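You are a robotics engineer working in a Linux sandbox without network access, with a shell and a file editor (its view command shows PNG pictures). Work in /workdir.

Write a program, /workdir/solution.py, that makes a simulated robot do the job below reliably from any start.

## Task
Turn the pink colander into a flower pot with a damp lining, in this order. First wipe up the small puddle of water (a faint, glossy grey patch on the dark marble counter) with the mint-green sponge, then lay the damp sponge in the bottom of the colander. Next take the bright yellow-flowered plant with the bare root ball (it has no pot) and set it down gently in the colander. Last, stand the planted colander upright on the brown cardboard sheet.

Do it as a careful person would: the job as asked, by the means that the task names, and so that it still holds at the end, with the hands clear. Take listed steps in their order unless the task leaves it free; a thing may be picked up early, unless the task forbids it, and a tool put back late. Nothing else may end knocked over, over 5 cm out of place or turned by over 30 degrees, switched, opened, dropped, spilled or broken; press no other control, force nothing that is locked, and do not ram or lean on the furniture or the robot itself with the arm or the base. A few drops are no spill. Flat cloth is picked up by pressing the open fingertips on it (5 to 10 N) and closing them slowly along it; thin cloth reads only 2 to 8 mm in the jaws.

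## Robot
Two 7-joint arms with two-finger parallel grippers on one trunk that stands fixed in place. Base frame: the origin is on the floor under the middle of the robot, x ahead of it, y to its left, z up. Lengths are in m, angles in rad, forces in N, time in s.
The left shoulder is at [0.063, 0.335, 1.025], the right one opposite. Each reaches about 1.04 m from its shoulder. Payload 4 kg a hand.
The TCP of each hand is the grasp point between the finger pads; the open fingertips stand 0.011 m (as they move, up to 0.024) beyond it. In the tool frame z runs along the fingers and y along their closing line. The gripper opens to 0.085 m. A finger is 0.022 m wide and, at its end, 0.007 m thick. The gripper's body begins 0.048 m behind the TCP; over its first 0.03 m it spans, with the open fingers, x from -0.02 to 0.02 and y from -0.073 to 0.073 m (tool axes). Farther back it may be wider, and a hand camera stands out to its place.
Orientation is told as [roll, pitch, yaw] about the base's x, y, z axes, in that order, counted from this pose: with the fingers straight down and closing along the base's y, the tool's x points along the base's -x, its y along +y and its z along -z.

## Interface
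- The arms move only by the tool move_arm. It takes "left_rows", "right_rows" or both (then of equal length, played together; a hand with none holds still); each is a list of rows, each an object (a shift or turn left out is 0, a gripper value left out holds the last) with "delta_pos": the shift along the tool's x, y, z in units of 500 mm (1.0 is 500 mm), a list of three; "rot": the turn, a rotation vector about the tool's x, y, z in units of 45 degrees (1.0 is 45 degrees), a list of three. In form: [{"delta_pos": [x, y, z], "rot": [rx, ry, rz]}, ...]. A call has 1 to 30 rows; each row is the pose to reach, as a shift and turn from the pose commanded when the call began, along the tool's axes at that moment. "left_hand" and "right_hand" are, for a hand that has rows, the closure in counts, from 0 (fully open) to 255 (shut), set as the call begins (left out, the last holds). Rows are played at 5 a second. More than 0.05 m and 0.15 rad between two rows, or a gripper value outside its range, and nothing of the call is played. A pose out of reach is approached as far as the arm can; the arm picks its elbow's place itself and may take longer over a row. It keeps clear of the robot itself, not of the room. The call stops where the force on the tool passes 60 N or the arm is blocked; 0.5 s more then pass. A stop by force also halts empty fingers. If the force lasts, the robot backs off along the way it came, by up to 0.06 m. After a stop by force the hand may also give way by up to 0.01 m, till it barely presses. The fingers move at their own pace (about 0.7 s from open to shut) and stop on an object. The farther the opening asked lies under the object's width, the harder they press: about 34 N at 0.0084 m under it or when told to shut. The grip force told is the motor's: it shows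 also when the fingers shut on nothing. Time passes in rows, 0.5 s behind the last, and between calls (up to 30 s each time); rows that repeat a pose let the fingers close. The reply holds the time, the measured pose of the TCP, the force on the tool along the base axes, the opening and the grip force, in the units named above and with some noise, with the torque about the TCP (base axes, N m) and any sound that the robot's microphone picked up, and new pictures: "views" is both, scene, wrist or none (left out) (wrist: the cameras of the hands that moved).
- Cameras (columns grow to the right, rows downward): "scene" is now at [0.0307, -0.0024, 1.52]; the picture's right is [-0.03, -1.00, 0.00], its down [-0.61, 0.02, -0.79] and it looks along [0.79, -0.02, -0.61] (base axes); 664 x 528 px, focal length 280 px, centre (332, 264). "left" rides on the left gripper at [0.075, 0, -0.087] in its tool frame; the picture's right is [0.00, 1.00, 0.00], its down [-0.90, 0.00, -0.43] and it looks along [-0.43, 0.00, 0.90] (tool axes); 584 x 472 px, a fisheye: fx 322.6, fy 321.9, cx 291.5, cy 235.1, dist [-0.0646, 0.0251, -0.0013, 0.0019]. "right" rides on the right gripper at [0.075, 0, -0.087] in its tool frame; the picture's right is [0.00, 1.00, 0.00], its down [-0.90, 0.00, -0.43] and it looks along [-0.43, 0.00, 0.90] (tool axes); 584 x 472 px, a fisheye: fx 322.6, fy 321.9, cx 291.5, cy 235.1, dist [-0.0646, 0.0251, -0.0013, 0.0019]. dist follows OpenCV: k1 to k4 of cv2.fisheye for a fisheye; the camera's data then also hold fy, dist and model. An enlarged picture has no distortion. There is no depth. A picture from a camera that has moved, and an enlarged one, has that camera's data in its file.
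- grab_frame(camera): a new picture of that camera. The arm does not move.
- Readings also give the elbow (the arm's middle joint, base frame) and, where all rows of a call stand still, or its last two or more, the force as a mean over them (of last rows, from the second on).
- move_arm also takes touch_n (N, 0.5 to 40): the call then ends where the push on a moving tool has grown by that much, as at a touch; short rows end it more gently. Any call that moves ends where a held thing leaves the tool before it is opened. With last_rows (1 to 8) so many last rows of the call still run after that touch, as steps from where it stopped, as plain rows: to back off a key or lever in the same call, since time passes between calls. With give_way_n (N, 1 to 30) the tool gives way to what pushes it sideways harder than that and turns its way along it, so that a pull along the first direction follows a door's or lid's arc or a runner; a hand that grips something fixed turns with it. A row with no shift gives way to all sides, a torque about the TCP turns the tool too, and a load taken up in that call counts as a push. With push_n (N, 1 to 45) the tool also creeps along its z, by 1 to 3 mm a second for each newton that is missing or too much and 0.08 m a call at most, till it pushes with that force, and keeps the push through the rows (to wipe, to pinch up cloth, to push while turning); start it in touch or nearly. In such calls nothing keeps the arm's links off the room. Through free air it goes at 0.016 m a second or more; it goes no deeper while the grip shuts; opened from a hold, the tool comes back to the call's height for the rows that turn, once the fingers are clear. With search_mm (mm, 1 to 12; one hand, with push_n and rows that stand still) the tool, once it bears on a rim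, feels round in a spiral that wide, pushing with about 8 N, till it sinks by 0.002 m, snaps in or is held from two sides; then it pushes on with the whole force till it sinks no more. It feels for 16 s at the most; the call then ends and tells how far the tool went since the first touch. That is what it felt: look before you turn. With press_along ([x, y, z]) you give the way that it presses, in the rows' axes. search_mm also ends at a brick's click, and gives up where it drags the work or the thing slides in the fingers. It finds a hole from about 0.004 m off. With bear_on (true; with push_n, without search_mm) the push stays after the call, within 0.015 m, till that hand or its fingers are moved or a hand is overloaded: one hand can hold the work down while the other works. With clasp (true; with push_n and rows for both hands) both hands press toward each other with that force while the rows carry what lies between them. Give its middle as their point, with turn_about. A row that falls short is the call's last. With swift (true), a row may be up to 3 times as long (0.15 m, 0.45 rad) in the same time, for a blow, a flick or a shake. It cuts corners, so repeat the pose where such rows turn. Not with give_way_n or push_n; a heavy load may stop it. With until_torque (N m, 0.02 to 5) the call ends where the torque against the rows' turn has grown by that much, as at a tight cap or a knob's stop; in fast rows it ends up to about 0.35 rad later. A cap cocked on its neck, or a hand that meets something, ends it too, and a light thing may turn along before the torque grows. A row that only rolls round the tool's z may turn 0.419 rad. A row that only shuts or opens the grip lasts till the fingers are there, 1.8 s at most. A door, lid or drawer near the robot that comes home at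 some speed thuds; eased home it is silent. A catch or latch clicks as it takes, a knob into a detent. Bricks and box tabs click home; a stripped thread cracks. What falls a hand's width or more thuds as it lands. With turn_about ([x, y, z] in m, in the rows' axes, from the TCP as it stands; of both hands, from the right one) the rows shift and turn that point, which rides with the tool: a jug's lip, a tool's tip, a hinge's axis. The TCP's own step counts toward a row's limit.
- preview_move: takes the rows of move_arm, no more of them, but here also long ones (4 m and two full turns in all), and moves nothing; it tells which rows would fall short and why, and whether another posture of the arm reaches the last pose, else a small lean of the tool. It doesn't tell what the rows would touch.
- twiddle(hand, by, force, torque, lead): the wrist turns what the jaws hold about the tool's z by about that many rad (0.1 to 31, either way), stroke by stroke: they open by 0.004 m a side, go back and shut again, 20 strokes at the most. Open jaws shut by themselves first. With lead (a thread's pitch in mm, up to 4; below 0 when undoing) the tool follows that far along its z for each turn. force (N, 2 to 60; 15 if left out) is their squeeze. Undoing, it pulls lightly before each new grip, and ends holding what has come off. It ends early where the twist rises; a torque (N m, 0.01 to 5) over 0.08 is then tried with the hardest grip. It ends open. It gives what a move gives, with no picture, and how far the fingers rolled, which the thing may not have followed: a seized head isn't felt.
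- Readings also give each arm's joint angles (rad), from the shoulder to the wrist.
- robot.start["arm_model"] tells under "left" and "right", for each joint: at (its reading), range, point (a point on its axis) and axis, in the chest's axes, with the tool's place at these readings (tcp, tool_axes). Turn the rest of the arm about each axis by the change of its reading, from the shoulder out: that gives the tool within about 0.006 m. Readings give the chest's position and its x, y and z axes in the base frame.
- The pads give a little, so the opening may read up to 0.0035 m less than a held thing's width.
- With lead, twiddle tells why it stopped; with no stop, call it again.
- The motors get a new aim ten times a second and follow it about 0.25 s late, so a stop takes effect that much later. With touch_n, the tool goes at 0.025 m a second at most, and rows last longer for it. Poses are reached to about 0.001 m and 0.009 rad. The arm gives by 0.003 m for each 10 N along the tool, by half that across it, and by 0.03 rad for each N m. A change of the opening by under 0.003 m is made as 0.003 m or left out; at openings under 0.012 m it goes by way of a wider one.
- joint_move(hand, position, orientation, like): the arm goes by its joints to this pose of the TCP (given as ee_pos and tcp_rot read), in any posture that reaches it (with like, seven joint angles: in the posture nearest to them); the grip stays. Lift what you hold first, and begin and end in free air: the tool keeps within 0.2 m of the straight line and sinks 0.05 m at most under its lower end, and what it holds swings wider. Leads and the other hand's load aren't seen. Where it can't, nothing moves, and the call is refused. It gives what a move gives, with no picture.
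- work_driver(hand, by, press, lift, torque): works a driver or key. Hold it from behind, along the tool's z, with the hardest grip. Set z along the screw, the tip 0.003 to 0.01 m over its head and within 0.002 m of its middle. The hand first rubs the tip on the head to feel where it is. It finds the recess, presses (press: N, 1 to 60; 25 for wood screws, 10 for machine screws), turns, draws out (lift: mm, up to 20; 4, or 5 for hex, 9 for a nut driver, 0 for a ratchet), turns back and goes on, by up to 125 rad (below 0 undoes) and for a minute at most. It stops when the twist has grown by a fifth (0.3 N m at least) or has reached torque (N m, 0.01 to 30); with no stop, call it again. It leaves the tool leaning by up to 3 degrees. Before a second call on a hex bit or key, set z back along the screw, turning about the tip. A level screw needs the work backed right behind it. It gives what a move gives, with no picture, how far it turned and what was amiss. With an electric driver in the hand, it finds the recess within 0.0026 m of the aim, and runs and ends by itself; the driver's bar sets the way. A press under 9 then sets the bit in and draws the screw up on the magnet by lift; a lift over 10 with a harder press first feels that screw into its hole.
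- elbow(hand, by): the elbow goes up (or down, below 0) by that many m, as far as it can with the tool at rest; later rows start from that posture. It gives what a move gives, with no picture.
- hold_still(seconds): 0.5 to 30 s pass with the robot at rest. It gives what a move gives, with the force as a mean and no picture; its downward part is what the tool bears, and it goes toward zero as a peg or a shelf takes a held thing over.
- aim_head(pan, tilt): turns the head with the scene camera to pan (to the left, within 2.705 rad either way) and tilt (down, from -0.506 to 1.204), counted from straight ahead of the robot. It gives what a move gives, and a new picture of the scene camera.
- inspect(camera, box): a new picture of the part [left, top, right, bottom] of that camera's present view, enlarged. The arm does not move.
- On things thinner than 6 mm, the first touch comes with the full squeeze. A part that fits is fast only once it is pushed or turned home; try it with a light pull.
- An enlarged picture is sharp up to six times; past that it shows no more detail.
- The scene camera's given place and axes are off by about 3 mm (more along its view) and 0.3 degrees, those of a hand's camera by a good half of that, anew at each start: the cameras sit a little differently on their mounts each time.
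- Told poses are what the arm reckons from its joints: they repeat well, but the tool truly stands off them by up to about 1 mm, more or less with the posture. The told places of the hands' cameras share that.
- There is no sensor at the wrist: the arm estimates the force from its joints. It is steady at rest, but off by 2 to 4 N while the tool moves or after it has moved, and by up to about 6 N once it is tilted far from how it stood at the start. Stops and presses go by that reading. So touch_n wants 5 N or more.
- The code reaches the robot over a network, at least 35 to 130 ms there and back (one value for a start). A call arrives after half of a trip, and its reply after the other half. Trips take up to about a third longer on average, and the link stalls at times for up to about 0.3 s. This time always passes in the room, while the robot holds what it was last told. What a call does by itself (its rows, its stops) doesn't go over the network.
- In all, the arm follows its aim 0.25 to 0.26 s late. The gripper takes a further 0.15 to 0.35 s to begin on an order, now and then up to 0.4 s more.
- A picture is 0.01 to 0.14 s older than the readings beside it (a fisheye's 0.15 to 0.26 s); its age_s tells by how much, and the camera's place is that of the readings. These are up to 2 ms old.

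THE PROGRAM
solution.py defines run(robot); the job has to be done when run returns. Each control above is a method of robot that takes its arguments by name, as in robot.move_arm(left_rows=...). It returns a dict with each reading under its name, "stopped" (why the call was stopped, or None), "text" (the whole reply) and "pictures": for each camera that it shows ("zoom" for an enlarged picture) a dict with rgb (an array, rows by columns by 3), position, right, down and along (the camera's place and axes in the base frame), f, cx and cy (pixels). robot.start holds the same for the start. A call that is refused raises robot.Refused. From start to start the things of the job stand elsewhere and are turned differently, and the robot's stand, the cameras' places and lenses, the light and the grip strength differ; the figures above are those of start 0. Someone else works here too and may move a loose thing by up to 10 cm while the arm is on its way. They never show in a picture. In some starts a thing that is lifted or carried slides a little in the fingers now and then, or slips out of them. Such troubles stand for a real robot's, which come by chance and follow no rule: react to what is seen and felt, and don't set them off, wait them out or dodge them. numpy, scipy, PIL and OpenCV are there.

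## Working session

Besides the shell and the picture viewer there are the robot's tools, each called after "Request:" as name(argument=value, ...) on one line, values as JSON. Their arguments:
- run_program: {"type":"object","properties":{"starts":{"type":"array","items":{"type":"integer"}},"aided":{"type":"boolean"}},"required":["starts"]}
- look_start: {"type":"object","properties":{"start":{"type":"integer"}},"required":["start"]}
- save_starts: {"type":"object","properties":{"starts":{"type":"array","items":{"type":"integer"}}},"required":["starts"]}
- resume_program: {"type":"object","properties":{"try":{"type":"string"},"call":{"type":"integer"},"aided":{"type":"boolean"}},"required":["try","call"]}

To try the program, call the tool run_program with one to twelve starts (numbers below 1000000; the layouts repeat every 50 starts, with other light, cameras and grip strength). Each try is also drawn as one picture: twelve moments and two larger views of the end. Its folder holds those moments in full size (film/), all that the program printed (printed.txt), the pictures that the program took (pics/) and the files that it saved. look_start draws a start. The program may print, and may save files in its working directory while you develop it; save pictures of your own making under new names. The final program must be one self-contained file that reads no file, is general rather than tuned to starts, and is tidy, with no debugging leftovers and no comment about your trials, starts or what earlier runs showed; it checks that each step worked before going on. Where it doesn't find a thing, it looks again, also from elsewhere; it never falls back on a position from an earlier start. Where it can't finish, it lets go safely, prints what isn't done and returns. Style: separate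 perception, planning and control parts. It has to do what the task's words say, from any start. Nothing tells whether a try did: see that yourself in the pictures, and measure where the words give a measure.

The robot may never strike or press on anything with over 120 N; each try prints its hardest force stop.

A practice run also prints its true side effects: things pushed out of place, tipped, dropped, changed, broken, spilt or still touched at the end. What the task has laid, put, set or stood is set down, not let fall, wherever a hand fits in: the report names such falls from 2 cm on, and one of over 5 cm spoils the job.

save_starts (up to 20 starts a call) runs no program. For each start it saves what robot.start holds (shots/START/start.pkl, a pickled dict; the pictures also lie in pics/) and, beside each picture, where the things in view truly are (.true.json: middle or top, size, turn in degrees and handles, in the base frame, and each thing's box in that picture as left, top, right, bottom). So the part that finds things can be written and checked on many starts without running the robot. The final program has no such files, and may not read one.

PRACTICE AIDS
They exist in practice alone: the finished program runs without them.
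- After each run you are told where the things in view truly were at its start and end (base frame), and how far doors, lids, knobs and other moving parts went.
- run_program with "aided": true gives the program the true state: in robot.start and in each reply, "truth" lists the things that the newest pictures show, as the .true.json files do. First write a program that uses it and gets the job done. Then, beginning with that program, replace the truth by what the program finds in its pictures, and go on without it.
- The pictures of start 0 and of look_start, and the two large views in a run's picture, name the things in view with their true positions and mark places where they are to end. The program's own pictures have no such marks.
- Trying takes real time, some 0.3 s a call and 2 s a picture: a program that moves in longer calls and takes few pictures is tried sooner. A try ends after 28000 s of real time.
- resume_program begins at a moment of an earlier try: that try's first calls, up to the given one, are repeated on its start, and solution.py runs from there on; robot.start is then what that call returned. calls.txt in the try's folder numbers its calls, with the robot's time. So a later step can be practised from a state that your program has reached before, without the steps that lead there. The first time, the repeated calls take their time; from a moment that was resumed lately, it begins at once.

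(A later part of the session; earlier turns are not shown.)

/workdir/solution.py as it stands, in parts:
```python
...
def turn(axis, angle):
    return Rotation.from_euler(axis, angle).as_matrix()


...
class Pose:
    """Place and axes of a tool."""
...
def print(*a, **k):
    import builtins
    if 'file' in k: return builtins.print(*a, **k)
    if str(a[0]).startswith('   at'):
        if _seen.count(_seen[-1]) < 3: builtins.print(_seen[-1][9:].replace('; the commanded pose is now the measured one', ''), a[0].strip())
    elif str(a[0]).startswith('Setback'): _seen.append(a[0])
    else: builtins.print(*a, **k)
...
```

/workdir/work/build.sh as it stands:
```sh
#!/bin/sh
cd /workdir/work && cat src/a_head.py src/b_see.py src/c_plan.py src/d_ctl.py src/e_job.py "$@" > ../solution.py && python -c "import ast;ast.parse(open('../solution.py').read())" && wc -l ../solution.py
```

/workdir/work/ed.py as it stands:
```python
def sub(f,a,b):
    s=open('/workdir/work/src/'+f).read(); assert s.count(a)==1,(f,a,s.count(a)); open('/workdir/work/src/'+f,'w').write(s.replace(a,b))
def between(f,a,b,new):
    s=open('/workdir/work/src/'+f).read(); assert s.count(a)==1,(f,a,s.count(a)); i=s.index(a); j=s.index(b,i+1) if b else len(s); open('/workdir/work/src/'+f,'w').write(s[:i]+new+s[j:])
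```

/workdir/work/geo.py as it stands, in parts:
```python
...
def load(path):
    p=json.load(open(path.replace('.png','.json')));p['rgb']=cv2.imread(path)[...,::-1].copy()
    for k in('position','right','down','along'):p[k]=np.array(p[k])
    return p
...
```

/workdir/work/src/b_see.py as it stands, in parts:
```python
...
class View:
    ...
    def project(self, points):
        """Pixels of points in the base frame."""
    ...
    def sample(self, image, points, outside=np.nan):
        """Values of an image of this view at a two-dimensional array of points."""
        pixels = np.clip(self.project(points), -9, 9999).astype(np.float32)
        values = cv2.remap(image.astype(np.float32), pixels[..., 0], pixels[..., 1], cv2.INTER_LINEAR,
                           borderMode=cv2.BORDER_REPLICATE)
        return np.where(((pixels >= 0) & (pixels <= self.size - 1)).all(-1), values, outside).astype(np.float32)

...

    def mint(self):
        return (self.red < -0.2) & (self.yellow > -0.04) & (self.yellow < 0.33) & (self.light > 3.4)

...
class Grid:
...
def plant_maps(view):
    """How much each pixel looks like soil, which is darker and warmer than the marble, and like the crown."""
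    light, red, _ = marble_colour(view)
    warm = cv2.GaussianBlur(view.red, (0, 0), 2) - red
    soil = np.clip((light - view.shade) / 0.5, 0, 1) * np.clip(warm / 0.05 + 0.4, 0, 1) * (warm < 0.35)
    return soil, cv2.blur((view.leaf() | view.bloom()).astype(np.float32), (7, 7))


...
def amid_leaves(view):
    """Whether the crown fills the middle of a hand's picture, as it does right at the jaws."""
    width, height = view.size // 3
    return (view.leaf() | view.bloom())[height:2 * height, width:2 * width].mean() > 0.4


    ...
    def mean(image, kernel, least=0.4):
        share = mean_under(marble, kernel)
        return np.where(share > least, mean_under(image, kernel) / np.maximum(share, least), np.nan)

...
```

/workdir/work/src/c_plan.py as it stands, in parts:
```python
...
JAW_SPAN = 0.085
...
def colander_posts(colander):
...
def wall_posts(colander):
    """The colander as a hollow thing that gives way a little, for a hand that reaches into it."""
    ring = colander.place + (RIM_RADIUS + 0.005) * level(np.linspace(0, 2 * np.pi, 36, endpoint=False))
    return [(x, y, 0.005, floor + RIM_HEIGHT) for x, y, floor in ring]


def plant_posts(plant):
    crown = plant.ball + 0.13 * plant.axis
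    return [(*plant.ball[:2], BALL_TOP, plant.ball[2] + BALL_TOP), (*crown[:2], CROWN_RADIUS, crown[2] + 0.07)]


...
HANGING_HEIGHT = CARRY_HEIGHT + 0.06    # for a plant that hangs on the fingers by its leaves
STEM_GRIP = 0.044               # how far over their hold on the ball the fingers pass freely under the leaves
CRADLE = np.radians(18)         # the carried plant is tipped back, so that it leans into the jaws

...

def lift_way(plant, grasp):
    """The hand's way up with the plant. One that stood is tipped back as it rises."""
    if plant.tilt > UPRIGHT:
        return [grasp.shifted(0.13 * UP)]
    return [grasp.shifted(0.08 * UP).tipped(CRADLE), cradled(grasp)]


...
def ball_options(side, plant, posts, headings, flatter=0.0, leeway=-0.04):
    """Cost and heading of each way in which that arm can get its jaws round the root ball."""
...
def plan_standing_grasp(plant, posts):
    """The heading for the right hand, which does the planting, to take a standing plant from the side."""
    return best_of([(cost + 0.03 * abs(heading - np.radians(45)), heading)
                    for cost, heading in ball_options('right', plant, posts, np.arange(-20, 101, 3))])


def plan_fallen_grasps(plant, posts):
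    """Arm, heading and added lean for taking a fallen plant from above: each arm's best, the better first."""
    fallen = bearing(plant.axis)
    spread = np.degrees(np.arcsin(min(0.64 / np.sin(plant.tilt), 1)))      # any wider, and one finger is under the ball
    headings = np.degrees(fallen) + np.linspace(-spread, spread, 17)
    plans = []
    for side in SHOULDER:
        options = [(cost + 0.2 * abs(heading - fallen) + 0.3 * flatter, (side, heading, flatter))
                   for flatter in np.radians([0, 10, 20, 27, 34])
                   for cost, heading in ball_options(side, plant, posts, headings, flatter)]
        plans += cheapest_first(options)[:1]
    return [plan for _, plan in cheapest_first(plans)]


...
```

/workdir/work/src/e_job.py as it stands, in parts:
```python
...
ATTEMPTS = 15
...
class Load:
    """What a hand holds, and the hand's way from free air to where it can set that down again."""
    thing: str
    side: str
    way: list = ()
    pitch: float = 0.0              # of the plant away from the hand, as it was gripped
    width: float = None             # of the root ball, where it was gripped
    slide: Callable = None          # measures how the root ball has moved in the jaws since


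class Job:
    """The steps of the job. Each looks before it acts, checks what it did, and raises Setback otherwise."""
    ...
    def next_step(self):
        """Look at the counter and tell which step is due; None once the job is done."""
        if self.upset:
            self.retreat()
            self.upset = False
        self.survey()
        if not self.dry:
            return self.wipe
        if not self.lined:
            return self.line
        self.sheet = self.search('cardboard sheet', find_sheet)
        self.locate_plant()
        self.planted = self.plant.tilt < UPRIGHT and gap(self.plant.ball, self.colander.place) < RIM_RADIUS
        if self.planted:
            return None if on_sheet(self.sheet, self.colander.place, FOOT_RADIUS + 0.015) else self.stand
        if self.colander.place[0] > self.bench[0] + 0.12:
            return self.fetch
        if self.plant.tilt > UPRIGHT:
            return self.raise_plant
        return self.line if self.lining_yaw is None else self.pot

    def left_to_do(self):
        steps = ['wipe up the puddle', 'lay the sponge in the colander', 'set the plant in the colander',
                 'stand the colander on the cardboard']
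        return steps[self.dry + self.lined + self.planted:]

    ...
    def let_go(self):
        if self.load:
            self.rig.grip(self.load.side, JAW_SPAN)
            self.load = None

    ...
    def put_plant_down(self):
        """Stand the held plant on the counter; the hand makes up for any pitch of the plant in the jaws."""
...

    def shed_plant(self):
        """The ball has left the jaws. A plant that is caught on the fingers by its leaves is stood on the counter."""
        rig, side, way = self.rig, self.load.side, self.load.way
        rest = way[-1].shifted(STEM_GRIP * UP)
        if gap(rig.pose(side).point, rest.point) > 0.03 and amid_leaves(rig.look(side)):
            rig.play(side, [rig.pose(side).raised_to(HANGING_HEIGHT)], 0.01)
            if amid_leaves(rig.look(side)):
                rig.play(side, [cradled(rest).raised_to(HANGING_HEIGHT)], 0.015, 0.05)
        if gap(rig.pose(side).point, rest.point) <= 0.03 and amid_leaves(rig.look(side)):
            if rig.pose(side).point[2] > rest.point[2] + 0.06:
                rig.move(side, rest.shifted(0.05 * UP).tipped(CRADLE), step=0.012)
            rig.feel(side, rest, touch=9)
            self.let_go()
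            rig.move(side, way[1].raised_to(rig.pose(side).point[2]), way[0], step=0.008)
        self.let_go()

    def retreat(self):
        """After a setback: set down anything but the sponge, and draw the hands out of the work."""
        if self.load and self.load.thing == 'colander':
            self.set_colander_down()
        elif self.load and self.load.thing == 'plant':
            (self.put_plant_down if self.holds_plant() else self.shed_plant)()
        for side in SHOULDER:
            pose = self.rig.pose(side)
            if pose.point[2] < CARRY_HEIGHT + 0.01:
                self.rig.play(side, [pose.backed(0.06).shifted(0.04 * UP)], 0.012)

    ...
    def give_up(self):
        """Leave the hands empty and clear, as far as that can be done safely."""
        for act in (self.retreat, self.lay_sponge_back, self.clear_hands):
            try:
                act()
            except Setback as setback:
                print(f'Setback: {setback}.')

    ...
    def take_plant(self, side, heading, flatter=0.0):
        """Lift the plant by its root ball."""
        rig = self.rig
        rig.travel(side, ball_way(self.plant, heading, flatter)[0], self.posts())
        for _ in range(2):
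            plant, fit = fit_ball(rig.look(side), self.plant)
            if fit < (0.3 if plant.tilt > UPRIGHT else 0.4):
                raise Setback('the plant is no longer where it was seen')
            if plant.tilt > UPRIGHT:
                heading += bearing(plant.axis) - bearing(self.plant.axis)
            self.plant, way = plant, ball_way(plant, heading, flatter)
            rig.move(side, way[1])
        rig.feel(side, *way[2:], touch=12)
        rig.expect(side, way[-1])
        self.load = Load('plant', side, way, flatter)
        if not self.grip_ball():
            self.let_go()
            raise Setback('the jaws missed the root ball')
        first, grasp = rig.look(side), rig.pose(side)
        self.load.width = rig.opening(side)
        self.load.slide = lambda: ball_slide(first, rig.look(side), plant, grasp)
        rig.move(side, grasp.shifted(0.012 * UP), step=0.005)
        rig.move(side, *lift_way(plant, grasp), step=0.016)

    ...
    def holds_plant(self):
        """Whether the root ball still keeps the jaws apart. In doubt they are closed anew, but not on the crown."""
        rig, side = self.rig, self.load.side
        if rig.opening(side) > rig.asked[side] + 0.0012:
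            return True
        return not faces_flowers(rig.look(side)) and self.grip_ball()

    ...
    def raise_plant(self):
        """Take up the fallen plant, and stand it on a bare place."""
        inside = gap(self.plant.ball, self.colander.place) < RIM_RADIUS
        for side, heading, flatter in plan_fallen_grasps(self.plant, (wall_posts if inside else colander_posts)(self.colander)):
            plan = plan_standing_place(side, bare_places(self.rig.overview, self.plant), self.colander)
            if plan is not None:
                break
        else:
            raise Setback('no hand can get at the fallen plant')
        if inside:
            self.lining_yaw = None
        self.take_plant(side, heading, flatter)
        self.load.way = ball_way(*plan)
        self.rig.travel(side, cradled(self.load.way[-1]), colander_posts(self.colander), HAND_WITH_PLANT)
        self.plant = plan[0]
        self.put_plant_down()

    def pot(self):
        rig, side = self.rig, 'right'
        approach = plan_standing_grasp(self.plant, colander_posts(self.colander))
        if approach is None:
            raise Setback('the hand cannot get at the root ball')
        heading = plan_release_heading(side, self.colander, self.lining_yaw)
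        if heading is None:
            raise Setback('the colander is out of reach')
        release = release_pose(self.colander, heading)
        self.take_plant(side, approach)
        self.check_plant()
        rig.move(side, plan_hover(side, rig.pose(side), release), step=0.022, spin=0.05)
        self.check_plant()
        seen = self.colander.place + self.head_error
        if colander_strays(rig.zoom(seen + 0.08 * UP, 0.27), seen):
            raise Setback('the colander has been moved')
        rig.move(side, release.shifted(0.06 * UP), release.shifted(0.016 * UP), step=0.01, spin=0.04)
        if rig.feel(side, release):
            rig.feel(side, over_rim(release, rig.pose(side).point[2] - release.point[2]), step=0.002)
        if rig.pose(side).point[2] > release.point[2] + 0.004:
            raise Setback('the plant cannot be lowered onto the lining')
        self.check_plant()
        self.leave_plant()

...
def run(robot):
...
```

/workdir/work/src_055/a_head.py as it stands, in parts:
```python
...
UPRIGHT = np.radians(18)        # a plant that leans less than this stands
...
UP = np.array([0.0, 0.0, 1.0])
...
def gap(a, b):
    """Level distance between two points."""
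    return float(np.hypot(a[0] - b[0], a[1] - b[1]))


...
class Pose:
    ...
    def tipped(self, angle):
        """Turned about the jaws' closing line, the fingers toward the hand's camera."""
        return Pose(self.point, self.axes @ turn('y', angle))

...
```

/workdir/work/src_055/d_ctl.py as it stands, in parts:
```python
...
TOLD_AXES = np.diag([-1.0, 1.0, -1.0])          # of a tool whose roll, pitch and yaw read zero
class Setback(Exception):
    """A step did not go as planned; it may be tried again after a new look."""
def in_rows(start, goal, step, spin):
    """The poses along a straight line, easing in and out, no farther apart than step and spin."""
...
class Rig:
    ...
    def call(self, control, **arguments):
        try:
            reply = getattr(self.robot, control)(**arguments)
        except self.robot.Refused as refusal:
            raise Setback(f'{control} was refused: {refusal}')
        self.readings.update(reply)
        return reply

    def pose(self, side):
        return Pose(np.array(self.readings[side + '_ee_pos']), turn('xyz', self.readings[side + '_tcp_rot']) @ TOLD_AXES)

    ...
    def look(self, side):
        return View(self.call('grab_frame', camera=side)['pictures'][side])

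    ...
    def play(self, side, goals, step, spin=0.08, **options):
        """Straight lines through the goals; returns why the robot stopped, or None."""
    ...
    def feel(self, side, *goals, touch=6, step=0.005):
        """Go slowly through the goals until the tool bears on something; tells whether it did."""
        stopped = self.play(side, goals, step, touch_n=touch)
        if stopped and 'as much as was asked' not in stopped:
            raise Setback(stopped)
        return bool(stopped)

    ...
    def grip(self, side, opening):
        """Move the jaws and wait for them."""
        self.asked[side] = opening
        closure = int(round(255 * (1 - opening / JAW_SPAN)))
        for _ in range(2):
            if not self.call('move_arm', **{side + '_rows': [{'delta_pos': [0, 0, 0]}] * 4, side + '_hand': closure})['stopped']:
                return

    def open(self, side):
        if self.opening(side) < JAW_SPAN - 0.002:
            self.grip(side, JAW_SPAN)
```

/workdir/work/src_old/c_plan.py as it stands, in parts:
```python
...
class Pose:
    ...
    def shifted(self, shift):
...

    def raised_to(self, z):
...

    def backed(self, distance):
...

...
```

```bash
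cd /workdir/work; cat > /tmp/e.py <<'EOF'
from ed import *
between('e_job.py','    def shed_plant(self):','    def retreat(self)','''    def shed_plant(self):
        """The ball has left the jaws. A plant that is caught on the fingers by its leaves is stood on the counter."""
        rig, side = self.rig, self.load.side
        low = under_leaves(self.load.way[-1])
        if gap(rig.pose(side).point, low.point) > 0.03:
            for goal in (rig.pose(side), low):
                if amid_leaves(rig.look(side)):
                    rig.play(side, [goal.raised_to(HANGING_HEIGHT)], 0.012, 0.05)
        if amid_leaves(rig.look(side)):
            for back in (0.03, 0.07):       # the fingers come to rest on the ball, and then sink beside it
                rig.feel(side, low, touch=12)
                rig.grip(side, JAW_SPAN)
                low = low.backed(back)
                rig.feel(side, low.raised_to(rig.pose(side).point[2] + 0.002), touch=12)
            if amid_leaves(rig.look(side)):
                raise Setback('the plant is still caught on the fingers')
        self.let_go()

''')
sub('c_plan.py','''STEM_GRIP = 0.044               # how far over their hold on the ball the fingers pass freely under the leaves
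''','')
sub('c_plan.py','''def lift_way(plant, grasp):''','''def under_leaves(grasp):
    """The pose in which the level fingers are clear of the leaves of a plant that would be gripped in that one."""
    return grasp.shifted(0.017 * UP).tipped(CRADLE)


def lift_way(plant, grasp):''')
sub('c_plan.py','''    spread = np.degrees(np.arcsin(min(0.64 / np.sin(plant.tilt), 1)))      # any wider, and one finger is under the ball''',
'''    spread = np.degrees(np.arcsin(0.64 / max(np.sin(plant.tilt), 0.64)))    # any wider, and one finger is under the ball''')
sub('e_job.py','''        if self.plant.tilt > UPRIGHT:
            return self.raise_plant''','''        if self.plant.tilt > UPRIGHT or plan_standing_grasp(self.plant, colander_posts(self.colander)) is None:
            return self.raise_plant''')
sub('e_job.py','''        """Take up the fallen plant, and stand it on a bare place."""''','''        """Take up a plant that has fallen or stands out of the right hand's reach, and stand it on a bare place."""''')
sub('e_job.py',"no hand can get at the fallen plant","no hand can get at the plant")
sub('e_job.py','''        if approach is None:
            raise Setback('the hand cannot get at the root ball')
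''','')
EOF
PYTHONPATH=. python /tmp/e.py; sed -i 's/STEM_GRIP/0.044/' x12.py; ./build.sh dev.py x12.py
```

```text
1737 ../solution.py
```

Request:
run_program(starts=[104,108,112,118,115,122], aided=true)

```text
start 104: the program ran to its end; ended at 483 s after 236 calls; force stops 0; side effects: none; picture: runs/060_start104/film.png
truly, at the start (base frame, m): mint sponge middle [0.55, -0.37, 0.922]; colander middle [0.507, 0.029, 0.976], turned -81.0 degrees; yellow kalanchoe middle [0.482, 0.351, 1.023], turned -26.0 degrees; spray card top [0.89, 0.2, 0.913], turned 172.0 degrees
truly, at the end (base frame, m): mint sponge middle [0.892, 0.202, 0.961]; colander middle [0.892, 0.199, 0.98], turned -81.0 degrees; yellow kalanchoe middle [0.901, 0.211, 1.085], turned -27.0 degrees; spray card top [0.89, 0.2, 0.913], turned 172.0 degrees; rain boot middle [0.28, -0.95, 1.096], turned -70.0 degrees; lid middle [0.51, -0.8, 1.087], turned 90.0 degrees; spray paint can middle [0.51, -0.8, 0.998], turned 90.0 degrees; cream kalanchoe middle [0.551, 0.698, 1.032], turned 90.0 degrees
truly, parts that move: kitchen scale tare button slides from 0 (shut) to 2 (open) mm: -0 at the start, -0 to -0 on the way, -0 at the end; plant mister trigger turns from 0 (shut) to 20 (open) degrees: -0 at the start, -0 to -0 on the way, -0 at the end
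hung at [0.478 0.341 1.045] [0.496, 0.365, 1.042] 17 68
harness hang. at 68 pot
shed [0.491, 0.332, 1.023] 0 79
hung at [0.497 0.185 1.148] [0.517, 0.208, 1.146] 17 104
harness hang. at 104 pot
shed [0.5, 0.305, 1.023] 0 120
the plant has slid in the jaws. at 150 pot.pot.check_plant
The job is done.
steps wipe line pot retreat pot retreat pot retreat pot stand
END min[0.892, 0.202, 0.961] tNone col[0.892, 0.199, 0.98] t0 yel[0.901, 0.211, 1.085] t5

start 108: the program ran to its end; ended at 738 s after 352 calls; force stops 0; side effects: none; picture: runs/060_start108/film.png
truly, at the start (base frame, m): mint sponge middle [0.5, -0.37, 0.922]; colander middle [0.469, -0.07, 0.976], turned -109.0 degrees; yellow kalanchoe middle [0.634, 0.395, 1.023], turned 108.0 degrees; spray card top [0.86, 0.098, 0.913], turned -178.0 degrees
truly, at the end (base frame, m): mint sponge middle [0.871, 0.099, 0.961]; colander middle [0.872, 0.095, 0.98], turned -114.0 degrees; yellow kalanchoe middle [0.874, 0.076, 1.082], turned 171.0 degrees; spray card top [0.86, 0.098, 0.913], turned -178.0 degrees; lid middle [0.46, -0.8, 1.087], turned 90.0 degrees; rain boot middle [0.23, -0.95, 1.096], turned -70.0 degrees; spray paint can middle [0.46, -0.8, 0.998], turned 90.0 degrees; cream kalanchoe middle [0.501, 0.698, 1.032], turned 90.0 degrees; orange mini rose middle [0.503, 0.818, 1.043], turned 90.0 degrees; nursery pot middle [0.514, 0.696, 0.958], turned 90.0 degrees
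truly, parts that move: plant mister trigger turns from 0 (shut) to 20 (open) degrees: -0 at the start, -0 to -0 on the way, -0 at the end; kitchen scale tare button slides from 0 (shut) to 2 (open) mm: -0 at the start, -0 to -0 on the way, -0 at the end; left wall cupboard door turns from 0 (shut) to 108 (open) degrees: 0 at the start, 0 to 0 on the way, 0 at the end
hung at [0.646 0.396 1.045] [0.638, 0.397, 1.026] 9 67
harness hang. at 67 pot
shed [0.652, 0.383, 1.023] 0 78
hung at [0.553 0.132 1.148] [0.537, 0.142, 1.105] 17 102
harness hang. at 102 pot
shed [0.606, 0.403, 1.023] 0 118
the plant has slid in the jaws. at 146 pot.pot.check_plant
the plant has slid in the jaws. at 182 pot.pot.check_plant
The job is done.
steps wipe line pot retreat pot retreat pot retreat pot retreat pot retreat pot retreat pot stand
END min[0.871, 0.099, 0.961] tNone col[0.872, 0.095, 0.98] t0 yel[0.874, 0.076, 1.082] t7

start 112: the program ran to its end; ended at 409 s after 203 calls; force stops 0; side effects: none; picture: runs/060_start112/film.png
truly, at the start (base frame, m): mint sponge middle [0.45, -0.37, 0.922]; colander middle [0.428, 0.026, 0.976], turned 77.0 degrees; yellow kalanchoe middle [0.507, 0.42, 1.023], turned -108.0 degrees; spray card top [0.805, 0.102, 0.913], turned 91.0 degrees
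truly, at the end (base frame, m): mint sponge middle [0.816, 0.106, 0.961]; colander middle [0.818, 0.107, 0.98], turned 82.0 degrees; yellow kalanchoe middle [0.839, 0.11, 1.083], turned -77.0 degrees; spray card top [0.805, 0.102, 0.913], turned 91.0 degrees; lid middle [0.41, -0.8, 1.087], turned 90.0 degrees; rain boot middle [0.18, -0.95, 1.096], turned -70.0 degrees; spray paint can middle [0.41, -0.8, 0.998], turned 90.0 degrees; cream kalanchoe middle [0.451, 0.698, 1.032], turned 90.0 degrees; orange mini rose middle [0.453, 0.818, 1.043], turned 90.0 degrees; nursery pot middle [0.464, 0.696, 0.958], turned 90.0 degrees; nursery pot middle [0.464, 0.585, 0.958], turned 90.0 degrees; nursery pot middle [0.464, 0.807, 0.958], turned 90.0 degrees; leopard print shoe middle [0.46, -0.66, 0.931], turned 65.0 degrees; flower box middle [0.525, 0.696, 0.979], turned 90.0 degrees
truly, parts that move: plant mister trigger turns from 0 (shut) to 20 (open) degrees: -0 at the start, -0 to -0 on the way, -0 at the end
hung at [0.491 0.422 1.045] [0.507, 0.417, 1.062] 4 68
harness hang. at 68 pot
shed [0.503, 0.425, 1.023] 0 79
hung at [0.457 0.187 1.15 ] [0.471, 0.179, 1.167] 3 104
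harness hang. at 104 pot
shed [0.492, 0.425, 1.023] 0 120
The job is done.
steps wipe line pot retreat pot retreat pot stand
END min[0.816, 0.106, 0.961] tNone col[0.818, 0.107, 0.98] t0 yel[0.839, 0.11, 1.083] t3

start 118: the program ran to its end; ended at 408 s after 203 calls; force stops 0; side effects: none; picture: runs/060_start118/film.png
truly, at the start (base frame, m): mint sponge middle [0.55, -0.42, 0.922]; colander middle [0.547, -0.077, 0.976], turned 151.0 degrees; yellow kalanchoe middle [0.636, 0.266, 1.023], turned 31.0 degrees; spray card top [0.921, -0.06, 0.913], turned 81.0 degrees
truly, at the end (base frame, m): mint sponge middle [0.904, -0.067, 0.961]; colander middle [0.907, -0.062, 0.98], turned 135.0 degrees; yellow kalanchoe middle [0.894, -0.052, 1.083], turned 76.0 degrees; spray card top [0.921, -0.06, 0.913], turned 81.0 degrees; rain boot middle [0.28, -1.0, 1.096], turned -70.0 degrees; lid middle [0.51, -0.85, 1.087], turned 90.0 degrees; spray paint can middle [0.51, -0.85, 0.998], turned 90.0 degrees; cream kalanchoe middle [0.551, 0.648, 1.032], turned 90.0 degrees
truly, parts that move: kitchen scale tare button slides from 0 (shut) to 2 (open) mm: -0 at the start, -0 to -0 on the way, -0 at the end; left wall cupboard door turns from 0 (shut) to 108 (open) degrees: 0 at the start, 0 to 0 on the way, 0 at the end
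hung at [0.651 0.257 1.044] [0.641, 0.268, 1.06] 5 69
harness hang. at 69 pot
shed [0.635, 0.255, 1.023] 0 80
hung at [0.59  0.055 1.149] [0.569, 0.056, 1.166] 5 104
harness hang. at 104 pot
shed [0.623, 0.244, 1.023] 0 120
The job is done.
steps wipe line pot retreat pot retreat pot stand
END min[0.904, -0.067, 0.961] tNone col[0.907, -0.062, 0.98] t0 yel[0.894, -0.052, 1.083] t4

start 115: the program ran to its end; ended at 442 s after 223 calls; force stops 0; side effects: none; picture: runs/060_start115/film.png
truly, at the start (base frame, m): mint sponge middle [0.45, -0.37, 0.922]; colander middle [0.428, 0.021, 0.976], turned 77.0 degrees; yellow kalanchoe middle [0.43, 0.4, 1.023], turned -87.0 degrees; spray card top [0.765, 0.117, 0.913], turned -95.0 degrees
truly, at the end (base frame, m): mint sponge middle [0.773, 0.128, 0.961]; colander middle [0.775, 0.127, 0.98], turned 78.0 degrees; yellow kalanchoe middle [0.793, 0.136, 1.084], turned -53.0 degrees; spray card top [0.765, 0.117, 0.913], turned -95.0 degrees; lid middle [0.41, -0.8, 1.087], turned 90.0 degrees; rain boot middle [0.18, -0.95, 1.096], turned -70.0 degrees; spray paint can middle [0.41, -0.8, 0.998], turned 90.0 degrees; cream kalanchoe middle [0.451, 0.698, 1.032], turned 90.0 degrees; nursery pot middle [0.464, 0.696, 0.958], turned 90.0 degrees; nursery pot middle [0.464, 0.585, 0.958], turned 90.0 degrees; leopard print shoe middle [0.46, -0.66, 0.931], turned 65.0 degrees; flower box middle [0.525, 0.696, 0.979], turned 90.0 degrees
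truly, parts that move: plant mister trigger turns from 0 (shut) to 20 (open) degrees: -0 at the start, -0 to -0 on the way, -0 at the end; kitchen scale tare button slides from 0 (shut) to 2 (open) mm: -0 at the start, -0 to -0 on the way, -0 at the end
hung at [0.411 0.396 1.043] [0.429, 0.396, 1.059] 5 70
harness hang. at 70 pot
shed [0.424, 0.405, 1.023] 0 81
hung at [0.43  0.073 1.135] [0.484, 0.324, 0.961] 81 107
harness hang. at 107 pot
shed [0.484, 0.324, 0.961] 81 113
The job is done.
steps wipe line pot retreat pot retreat raise_plant pot stand
END min[0.773, 0.128, 0.961] tNone col[0.775, 0.127, 0.98] t0 yel[0.793, 0.136, 1.084] t5

start 122: the program ran to its end; ended at 475 s after 233 calls; force stops 0; side effects: none; picture: runs/060_start122/film.png
truly, at the start (base frame, m): mint sponge middle [0.45, -0.32, 0.922]; colander middle [0.412, 0.079, 0.976], turned 86.0 degrees; yellow kalanchoe middle [0.594, 0.372, 1.023], turned -55.0 degrees; spray card top [0.805, 0.046, 0.913], turned -83.0 degrees
truly, at the end (base frame, m): mint sponge middle [0.801, 0.042, 0.961]; colander middle [0.802, 0.043, 0.98], turned 82.0 degrees; yellow kalanchoe middle [0.819, 0.039, 1.084], turned -105.0 degrees; spray card top [0.805, 0.046, 0.913], turned -83.0 degrees; lid middle [0.41, -0.75, 1.087], turned 90.0 degrees; rain boot middle [0.18, -0.9, 1.096], turned -70.0 degrees; spray paint can middle [0.41, -0.75, 0.998], turned 90.0 degrees; nursery pot middle [0.464, 0.635, 0.958], turned 90.0 degrees; nursery pot middle [0.464, 0.746, 0.958], turned 90.0 degrees; leopard print shoe middle [0.46, -0.61, 0.931], turned 65.0 degrees; flower box middle [0.525, 0.746, 0.979], turned 90.0 degrees
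truly, parts that move: kitchen scale tare button slides from 0 (shut) to 2 (open) mm: -0 at the start, -0 to -0 on the way, -0 at the end; plant mister trigger turns from 0 (shut) to 20 (open) degrees: -0 at the start, -0 to -0 on the way, -0 at the end
hung at [0.584 0.363 1.045] [0.612, 0.376, 1.044] 12 68
harness hang. at 68 pot
shed [0.608, 0.364, 1.023] 0 79
hung at [0.502 0.213 1.149] [0.52, 0.212, 1.166] 4 104
harness hang. at 104 pot
shed [0.606, 0.368, 1.023] 0 120
the plant has slid in the jaws. at 147 pot.pot.check_plant
The job is done.
steps wipe line pot retreat pot retreat pot retreat pot stand
END min[0.801, 0.042, 0.961] tNone col[0.802, 0.043, 0.98] t0 yel[0.819, 0.039, 1.084] t2
```

```bash
cd /workdir/work; cat > /tmp/e.py <<'EOF'
from ed import *
sub('e_job.py','''    slide: Callable = None          # measures''','''    slide: Callable = lambda: None  # measures''')
EOF
PYTHONPATH=. python /tmp/e.py
cat > final.sh <<'EOF'
#!/bin/sh
cd /workdir/work && cat src/a_head.py src/b_see.py src/c_plan.py src/d_ctl.py src/e_job.py | grep -v '#DEV' > ../solution.py && python - <<'PY'
import ast,re,collections,builtins
s=open('../solution.py').read(); t=ast.parse(s)
used=collections.Counter(n.id for n in ast.walk(t) if isinstance(n,ast.Name) and isinstance(n.ctx,ast.Load))
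attrs=collections.Counter(n.attr for n in ast.walk(t) if isinstance(n,ast.Attribute) and isinstance(n.ctx,ast.Load))
defined=set()
for n in ast.walk(t):
    if isinstance(n,(ast.FunctionDef,ast.ClassDef)):
        defined.add(n.name)
        if not used[n.name] and not attrs[n.name] and not n.name.startswith('__'): print('unused def',n.name)
    if isinstance(n,ast.Name) and isinstance(n.ctx,ast.Store):
        defined.add(n.id)
        if not used[n.id] and not attrs[n.id] and n.id!='_': print('unused name',n.id)
    if isinstance(n,ast.arg): defined.add(n.arg)
    if isinstance(n,ast.alias): defined.add(n.asname or n.name); (used[n.asname or n.name] or print('unused import',n.name))
    if isinstance(n,ast.ExceptHandler): defined.add(n.name)
    if isinstance(n,ast.Attribute) and isinstance(n.ctx,ast.Store) and not attrs[n.attr]: print('unused attr',n.attr)
for f in ast.walk(t):
    if isinstance(f,ast.FunctionDef):
        L={n.id for n in ast.walk(f) if isinstance(n,ast.Name) and isinstance(n.ctx,ast.Load)}
        for n in ast.walk(f):
            k=n.id if isinstance(n,ast.Name) and isinstance(n.ctx,ast.Store) else n.arg if isinstance(n,ast.arg) else None
            if k and k not in L and k not in('_','self'): print('unused local',f.name,k)
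print('undefined',[k for k in used if k not in defined and not hasattr(builtins,k)])
for i,l in enumerate(s.split('\n'),1):
    if len(l)>120: print(i,len(l),l)
print(len(s.split('\n')),'lines')
PY
EOF
chmod +x final.sh; ./final.sh
```

```text
undefined []
306 121     outline = cv2.convexHull(view.project(np.vstack([place + r * circle + z * UP for r, z in profile])).astype(np.int32))
404 122     return edge, outward * np.sign((outward * (edge - plant.ball)).sum()) / np.linalg.norm(outward, axis=1, keepdims=True)
412 129     steps = [np.nan_to_num(view.sample(view.shade, points + width * outward) - view.sample(view.shade, points - width * outward))
432 125     return np.mean([view.sample(image, middle + part, 0).mean(1) for image, part in zip(plant_maps(view), (ball, crown))], 0)
551 127     old, new = (cv2.GaussianBlur(np.minimum(cv2.morphologyEx(view.light, cv2.MORPH_TOPHAT, np.ones((15, 15))), 1), (0, 0), 2.5)
805 121     """Each arm's pose, high over the counter, that sees the target from another side than that eye; the better first."""
944 121     spread = np.degrees(np.arcsin(0.64 / max(np.sin(plant.tilt), 0.64)))    # any wider, and one finger is under the ball
966 121             for cost, heading in ball_options(side, plant, posts, np.arange(-50, 91, 10), leeway=0.008) if takes else ():
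1050 121         return Pose(np.array(self.readings[side + '_ee_pos']), turn('xyz', self.readings[side + '_tcp_rot']) @ TOLD_AXES)
1072 124         poses = [pose for start, goal in zip([self.pose(side), *goals], goals) for pose in in_rows(start, goal, step, spin)]
1135 129             if not self.call('move_arm', **{side + '_rows': [{'delta_pos': [0, 0, 0]}] * 4, side + '_hand': closure})['stopped']:
1273 121         return (colander_posts(self.colander) if self.colander else []) + (plant_posts(self.plant) if self.plant else [])
1513 128         for side, heading, flatter in plan_fallen_grasps(self.plant, (wall_posts if inside else colander_posts)(self.colander)):
1635 lines
```

```bash
cd /workdir/work; cat > /tmp/e.py <<'EOF'
from ed import *
sub('b_see.py','''    outline = cv2.convexHull(view.project(np.vstack([place + r * circle + z * UP for r, z in profile])).astype(np.int32))
''','''    rings = np.vstack([place + radius * circle + z * UP for radius, z in profile])
    outline = cv2.convexHull(view.project(rings).astype(np.int32))
''')
sub('b_see.py','''    return edge, outward * np.sign((outward * (edge - plant.ball)).sum()) / np.linalg.norm(outward, axis=1, keepdims=True)
''','''    outward /= np.linalg.norm(outward, axis=1, keepdims=True)
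    return edge, outward * np.sign((outward * (edge - plant.ball)).sum())
''')
sub('b_see.py','''    steps = [np.nan_to_num(view.sample(view.shade, points + width * outward) - view.sample(view.shade, points - width * outward))
             * view.sample(bare, points - width * outward, 0) for width in (0.0012, 0.0025, 0.005)]
''','''    steps = []
    for width in (0.0012, 0.0025, 0.005):
        inner, outer = points - width * outward, points + width * outward
        step = view.sample(view.shade, outer) - view.sample(view.shade, inner)
        steps.append(np.nan_to_num(step) * view.sample(bare, inner, 0))
''')
sub('b_see.py','''    return np.mean([view.sample(image, middle + part, 0).mean(1) for image, part in zip(plant_maps(view), (ball, crown))], 0)
''','''    soil, foliage = plant_maps(view)
    return (view.sample(soil, middle + ball, 0).mean(1) + view.sample(foliage, middle + crown, 0).mean(1)) / 2
''')
sub('b_see.py','''    old, new = (cv2.GaussianBlur(np.minimum(cv2.morphologyEx(view.light, cv2.MORPH_TOPHAT, np.ones((15, 15))), 1), (0, 0), 2.5)
                for view in (before, after))
''','''    old, new = before.specks(), after.specks()
''')
sub('b_see.py','''    def mint(self):''','''    def specks(self):
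        """How much each pixel stands out as a small pale spot."""
        spots = cv2.morphologyEx(self.light, cv2.MORPH_TOPHAT, np.ones((15, 15)))
        return cv2.GaussianBlur(np.minimum(spots, 1), (0, 0), 2.5)

    def mint(self):''')
sub('c_plan.py','''"""Each arm's pose, high over the counter, that sees the target from another side than that eye; the better first."""''',
'''"""Each arm's high pose that sees the target from another side than that eye does; the better first."""''')
sub('c_plan.py','''0.64)))    # any wider, and one finger is under the ball''','''0.64)))    # any wider puts a finger under the ball''')
sub('c_plan.py','''            for cost, heading in ball_options(side, plant, posts, np.arange(-50, 91, 10), leeway=0.008) if takes else ():
''','''            if not takes:
                continue
            for cost, heading in ball_options(side, plant, posts, np.arange(-50, 91, 10), leeway=0.008):
''')
sub('d_ctl.py','''        return Pose(np.array(self.readings[side + '_ee_pos']), turn('xyz', self.readings[side + '_tcp_rot']) @ TOLD_AXES)
''','''        point, angles = self.readings[side + '_ee_pos'], self.readings[side + '_tcp_rot']
        return Pose(np.array(point), turn('xyz', angles) @ TOLD_AXES)
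''')
sub('d_ctl.py','''        poses = [pose for start, goal in zip([self.pose(side), *goals], goals) for pose in in_rows(start, goal, step, spin)]
''','''        legs = zip([self.pose(side), *goals], goals)
        poses = [pose for start, goal in legs for pose in in_rows(start, goal, step, spin)]
''')
sub('d_ctl.py','''        for _ in range(2):
            if not self.call('move_arm', **{side + '_rows': [{'delta_pos': [0, 0, 0]}] * 4, side + '_hand': closure})['stopped']:
''','''        still = [{'delta_pos': [0, 0, 0]}] * 4
        for _ in range(2):
            if not self.call('move_arm', **{side + '_rows': still, side + '_hand': closure})['stopped']:
''')
sub('e_job.py','''        return (colander_posts(self.colander) if self.colander else []) + (plant_posts(self.plant) if self.plant else [])
''','''        posts = colander_posts(self.colander) if self.colander else []
        return posts + (plant_posts(self.plant) if self.plant else [])
''')
sub('e_job.py','''        for side, heading, flatter in plan_fallen_grasps(self.plant, (wall_posts if inside else colander_posts)(self.colander)):
''','''        posts = wall_posts(self.colander) if inside else colander_posts(self.colander)
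        for side, heading, flatter in plan_fallen_grasps(self.plant, posts):
''')
sub('e_job.py','''        elif self.load and self.load.thing == 'plant':
            (self.put_plant_down if self.holds_plant() else self.shed_plant)()
''','''        elif self.load and self.load.thing == 'plant':
            if self.holds_plant():
                self.put_plant_down()
            else:
                self.shed_plant()
''')
EOF
PYTHONPATH=. python /tmp/e.py; ./final.sh; grep -n -i "start\b\|trial\|debug\|SPY\|truth" ../solution.py | grep '#\|"""'; grep -n "print(" ../solution.py; sed -n '/^def run/,$p' ../solution.py
```

```text
undefined []
1655 lines
768:    """Postures that lead from the start posture to the goal's, rising where the direct way is too tight."""
1286:                print(f'Setback: {setback}.')
1642:                print('The job is done.')
1648:            print(f'Setback: {setback}.')
1653:            print('Not done:', '; '.join(job.left_to_do()) + '.')
def run(robot):
    job = Job(robot)
    tries = Counter()
    while True:
        step = job.next_step
        try:
            step = job.next_step()
            if step is None:
                print('The job is done.')
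                return
            tries[step] += 1
            if tries[step] <= ATTEMPTS:
                step()
        except Setback as setback:
            print(f'Setback: {setback}.')
            job.upset = True
            tries[job.next_step] += step == job.next_step
        if max(tries.values()) > ATTEMPTS:
            job.give_up()
            print('Not done:', '; '.join(job.left_to_do()) + '.')
            return
```

```bash
cd /workdir/work; cat > /tmp/e.py <<'EOF'
from ed import *
between('e_job.py','def run(robot):',None,'''def run(robot):
    job = Job(robot)
    tries = Counter()
    while max(tries.values(), default=0) <= ATTEMPTS:
        step = job.next_step        # a setback before the step is known counts as a try at looking
        try:
            step = job.next_step()
            if step is None:
                print('The job is done.')
                return
            if tries[step] < ATTEMPTS:
                step()
        except Setback as setback:
            print(f'Setback: {setback}.')
            job.upset = True
            print(f'   at {SPY.n} {SPY.tag}') #DEV
        tries[step] += 1
    job.give_up()
    print('Not done:', '; '.join(job.left_to_do()) + '.')
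''')
EOF
PYTHONPATH=. python /tmp/e.py; ./final.sh; cp ../solution.py final_a.py; rm -rf src_060; cp -r src src_060
```

```text
undefined []
1652 lines
```

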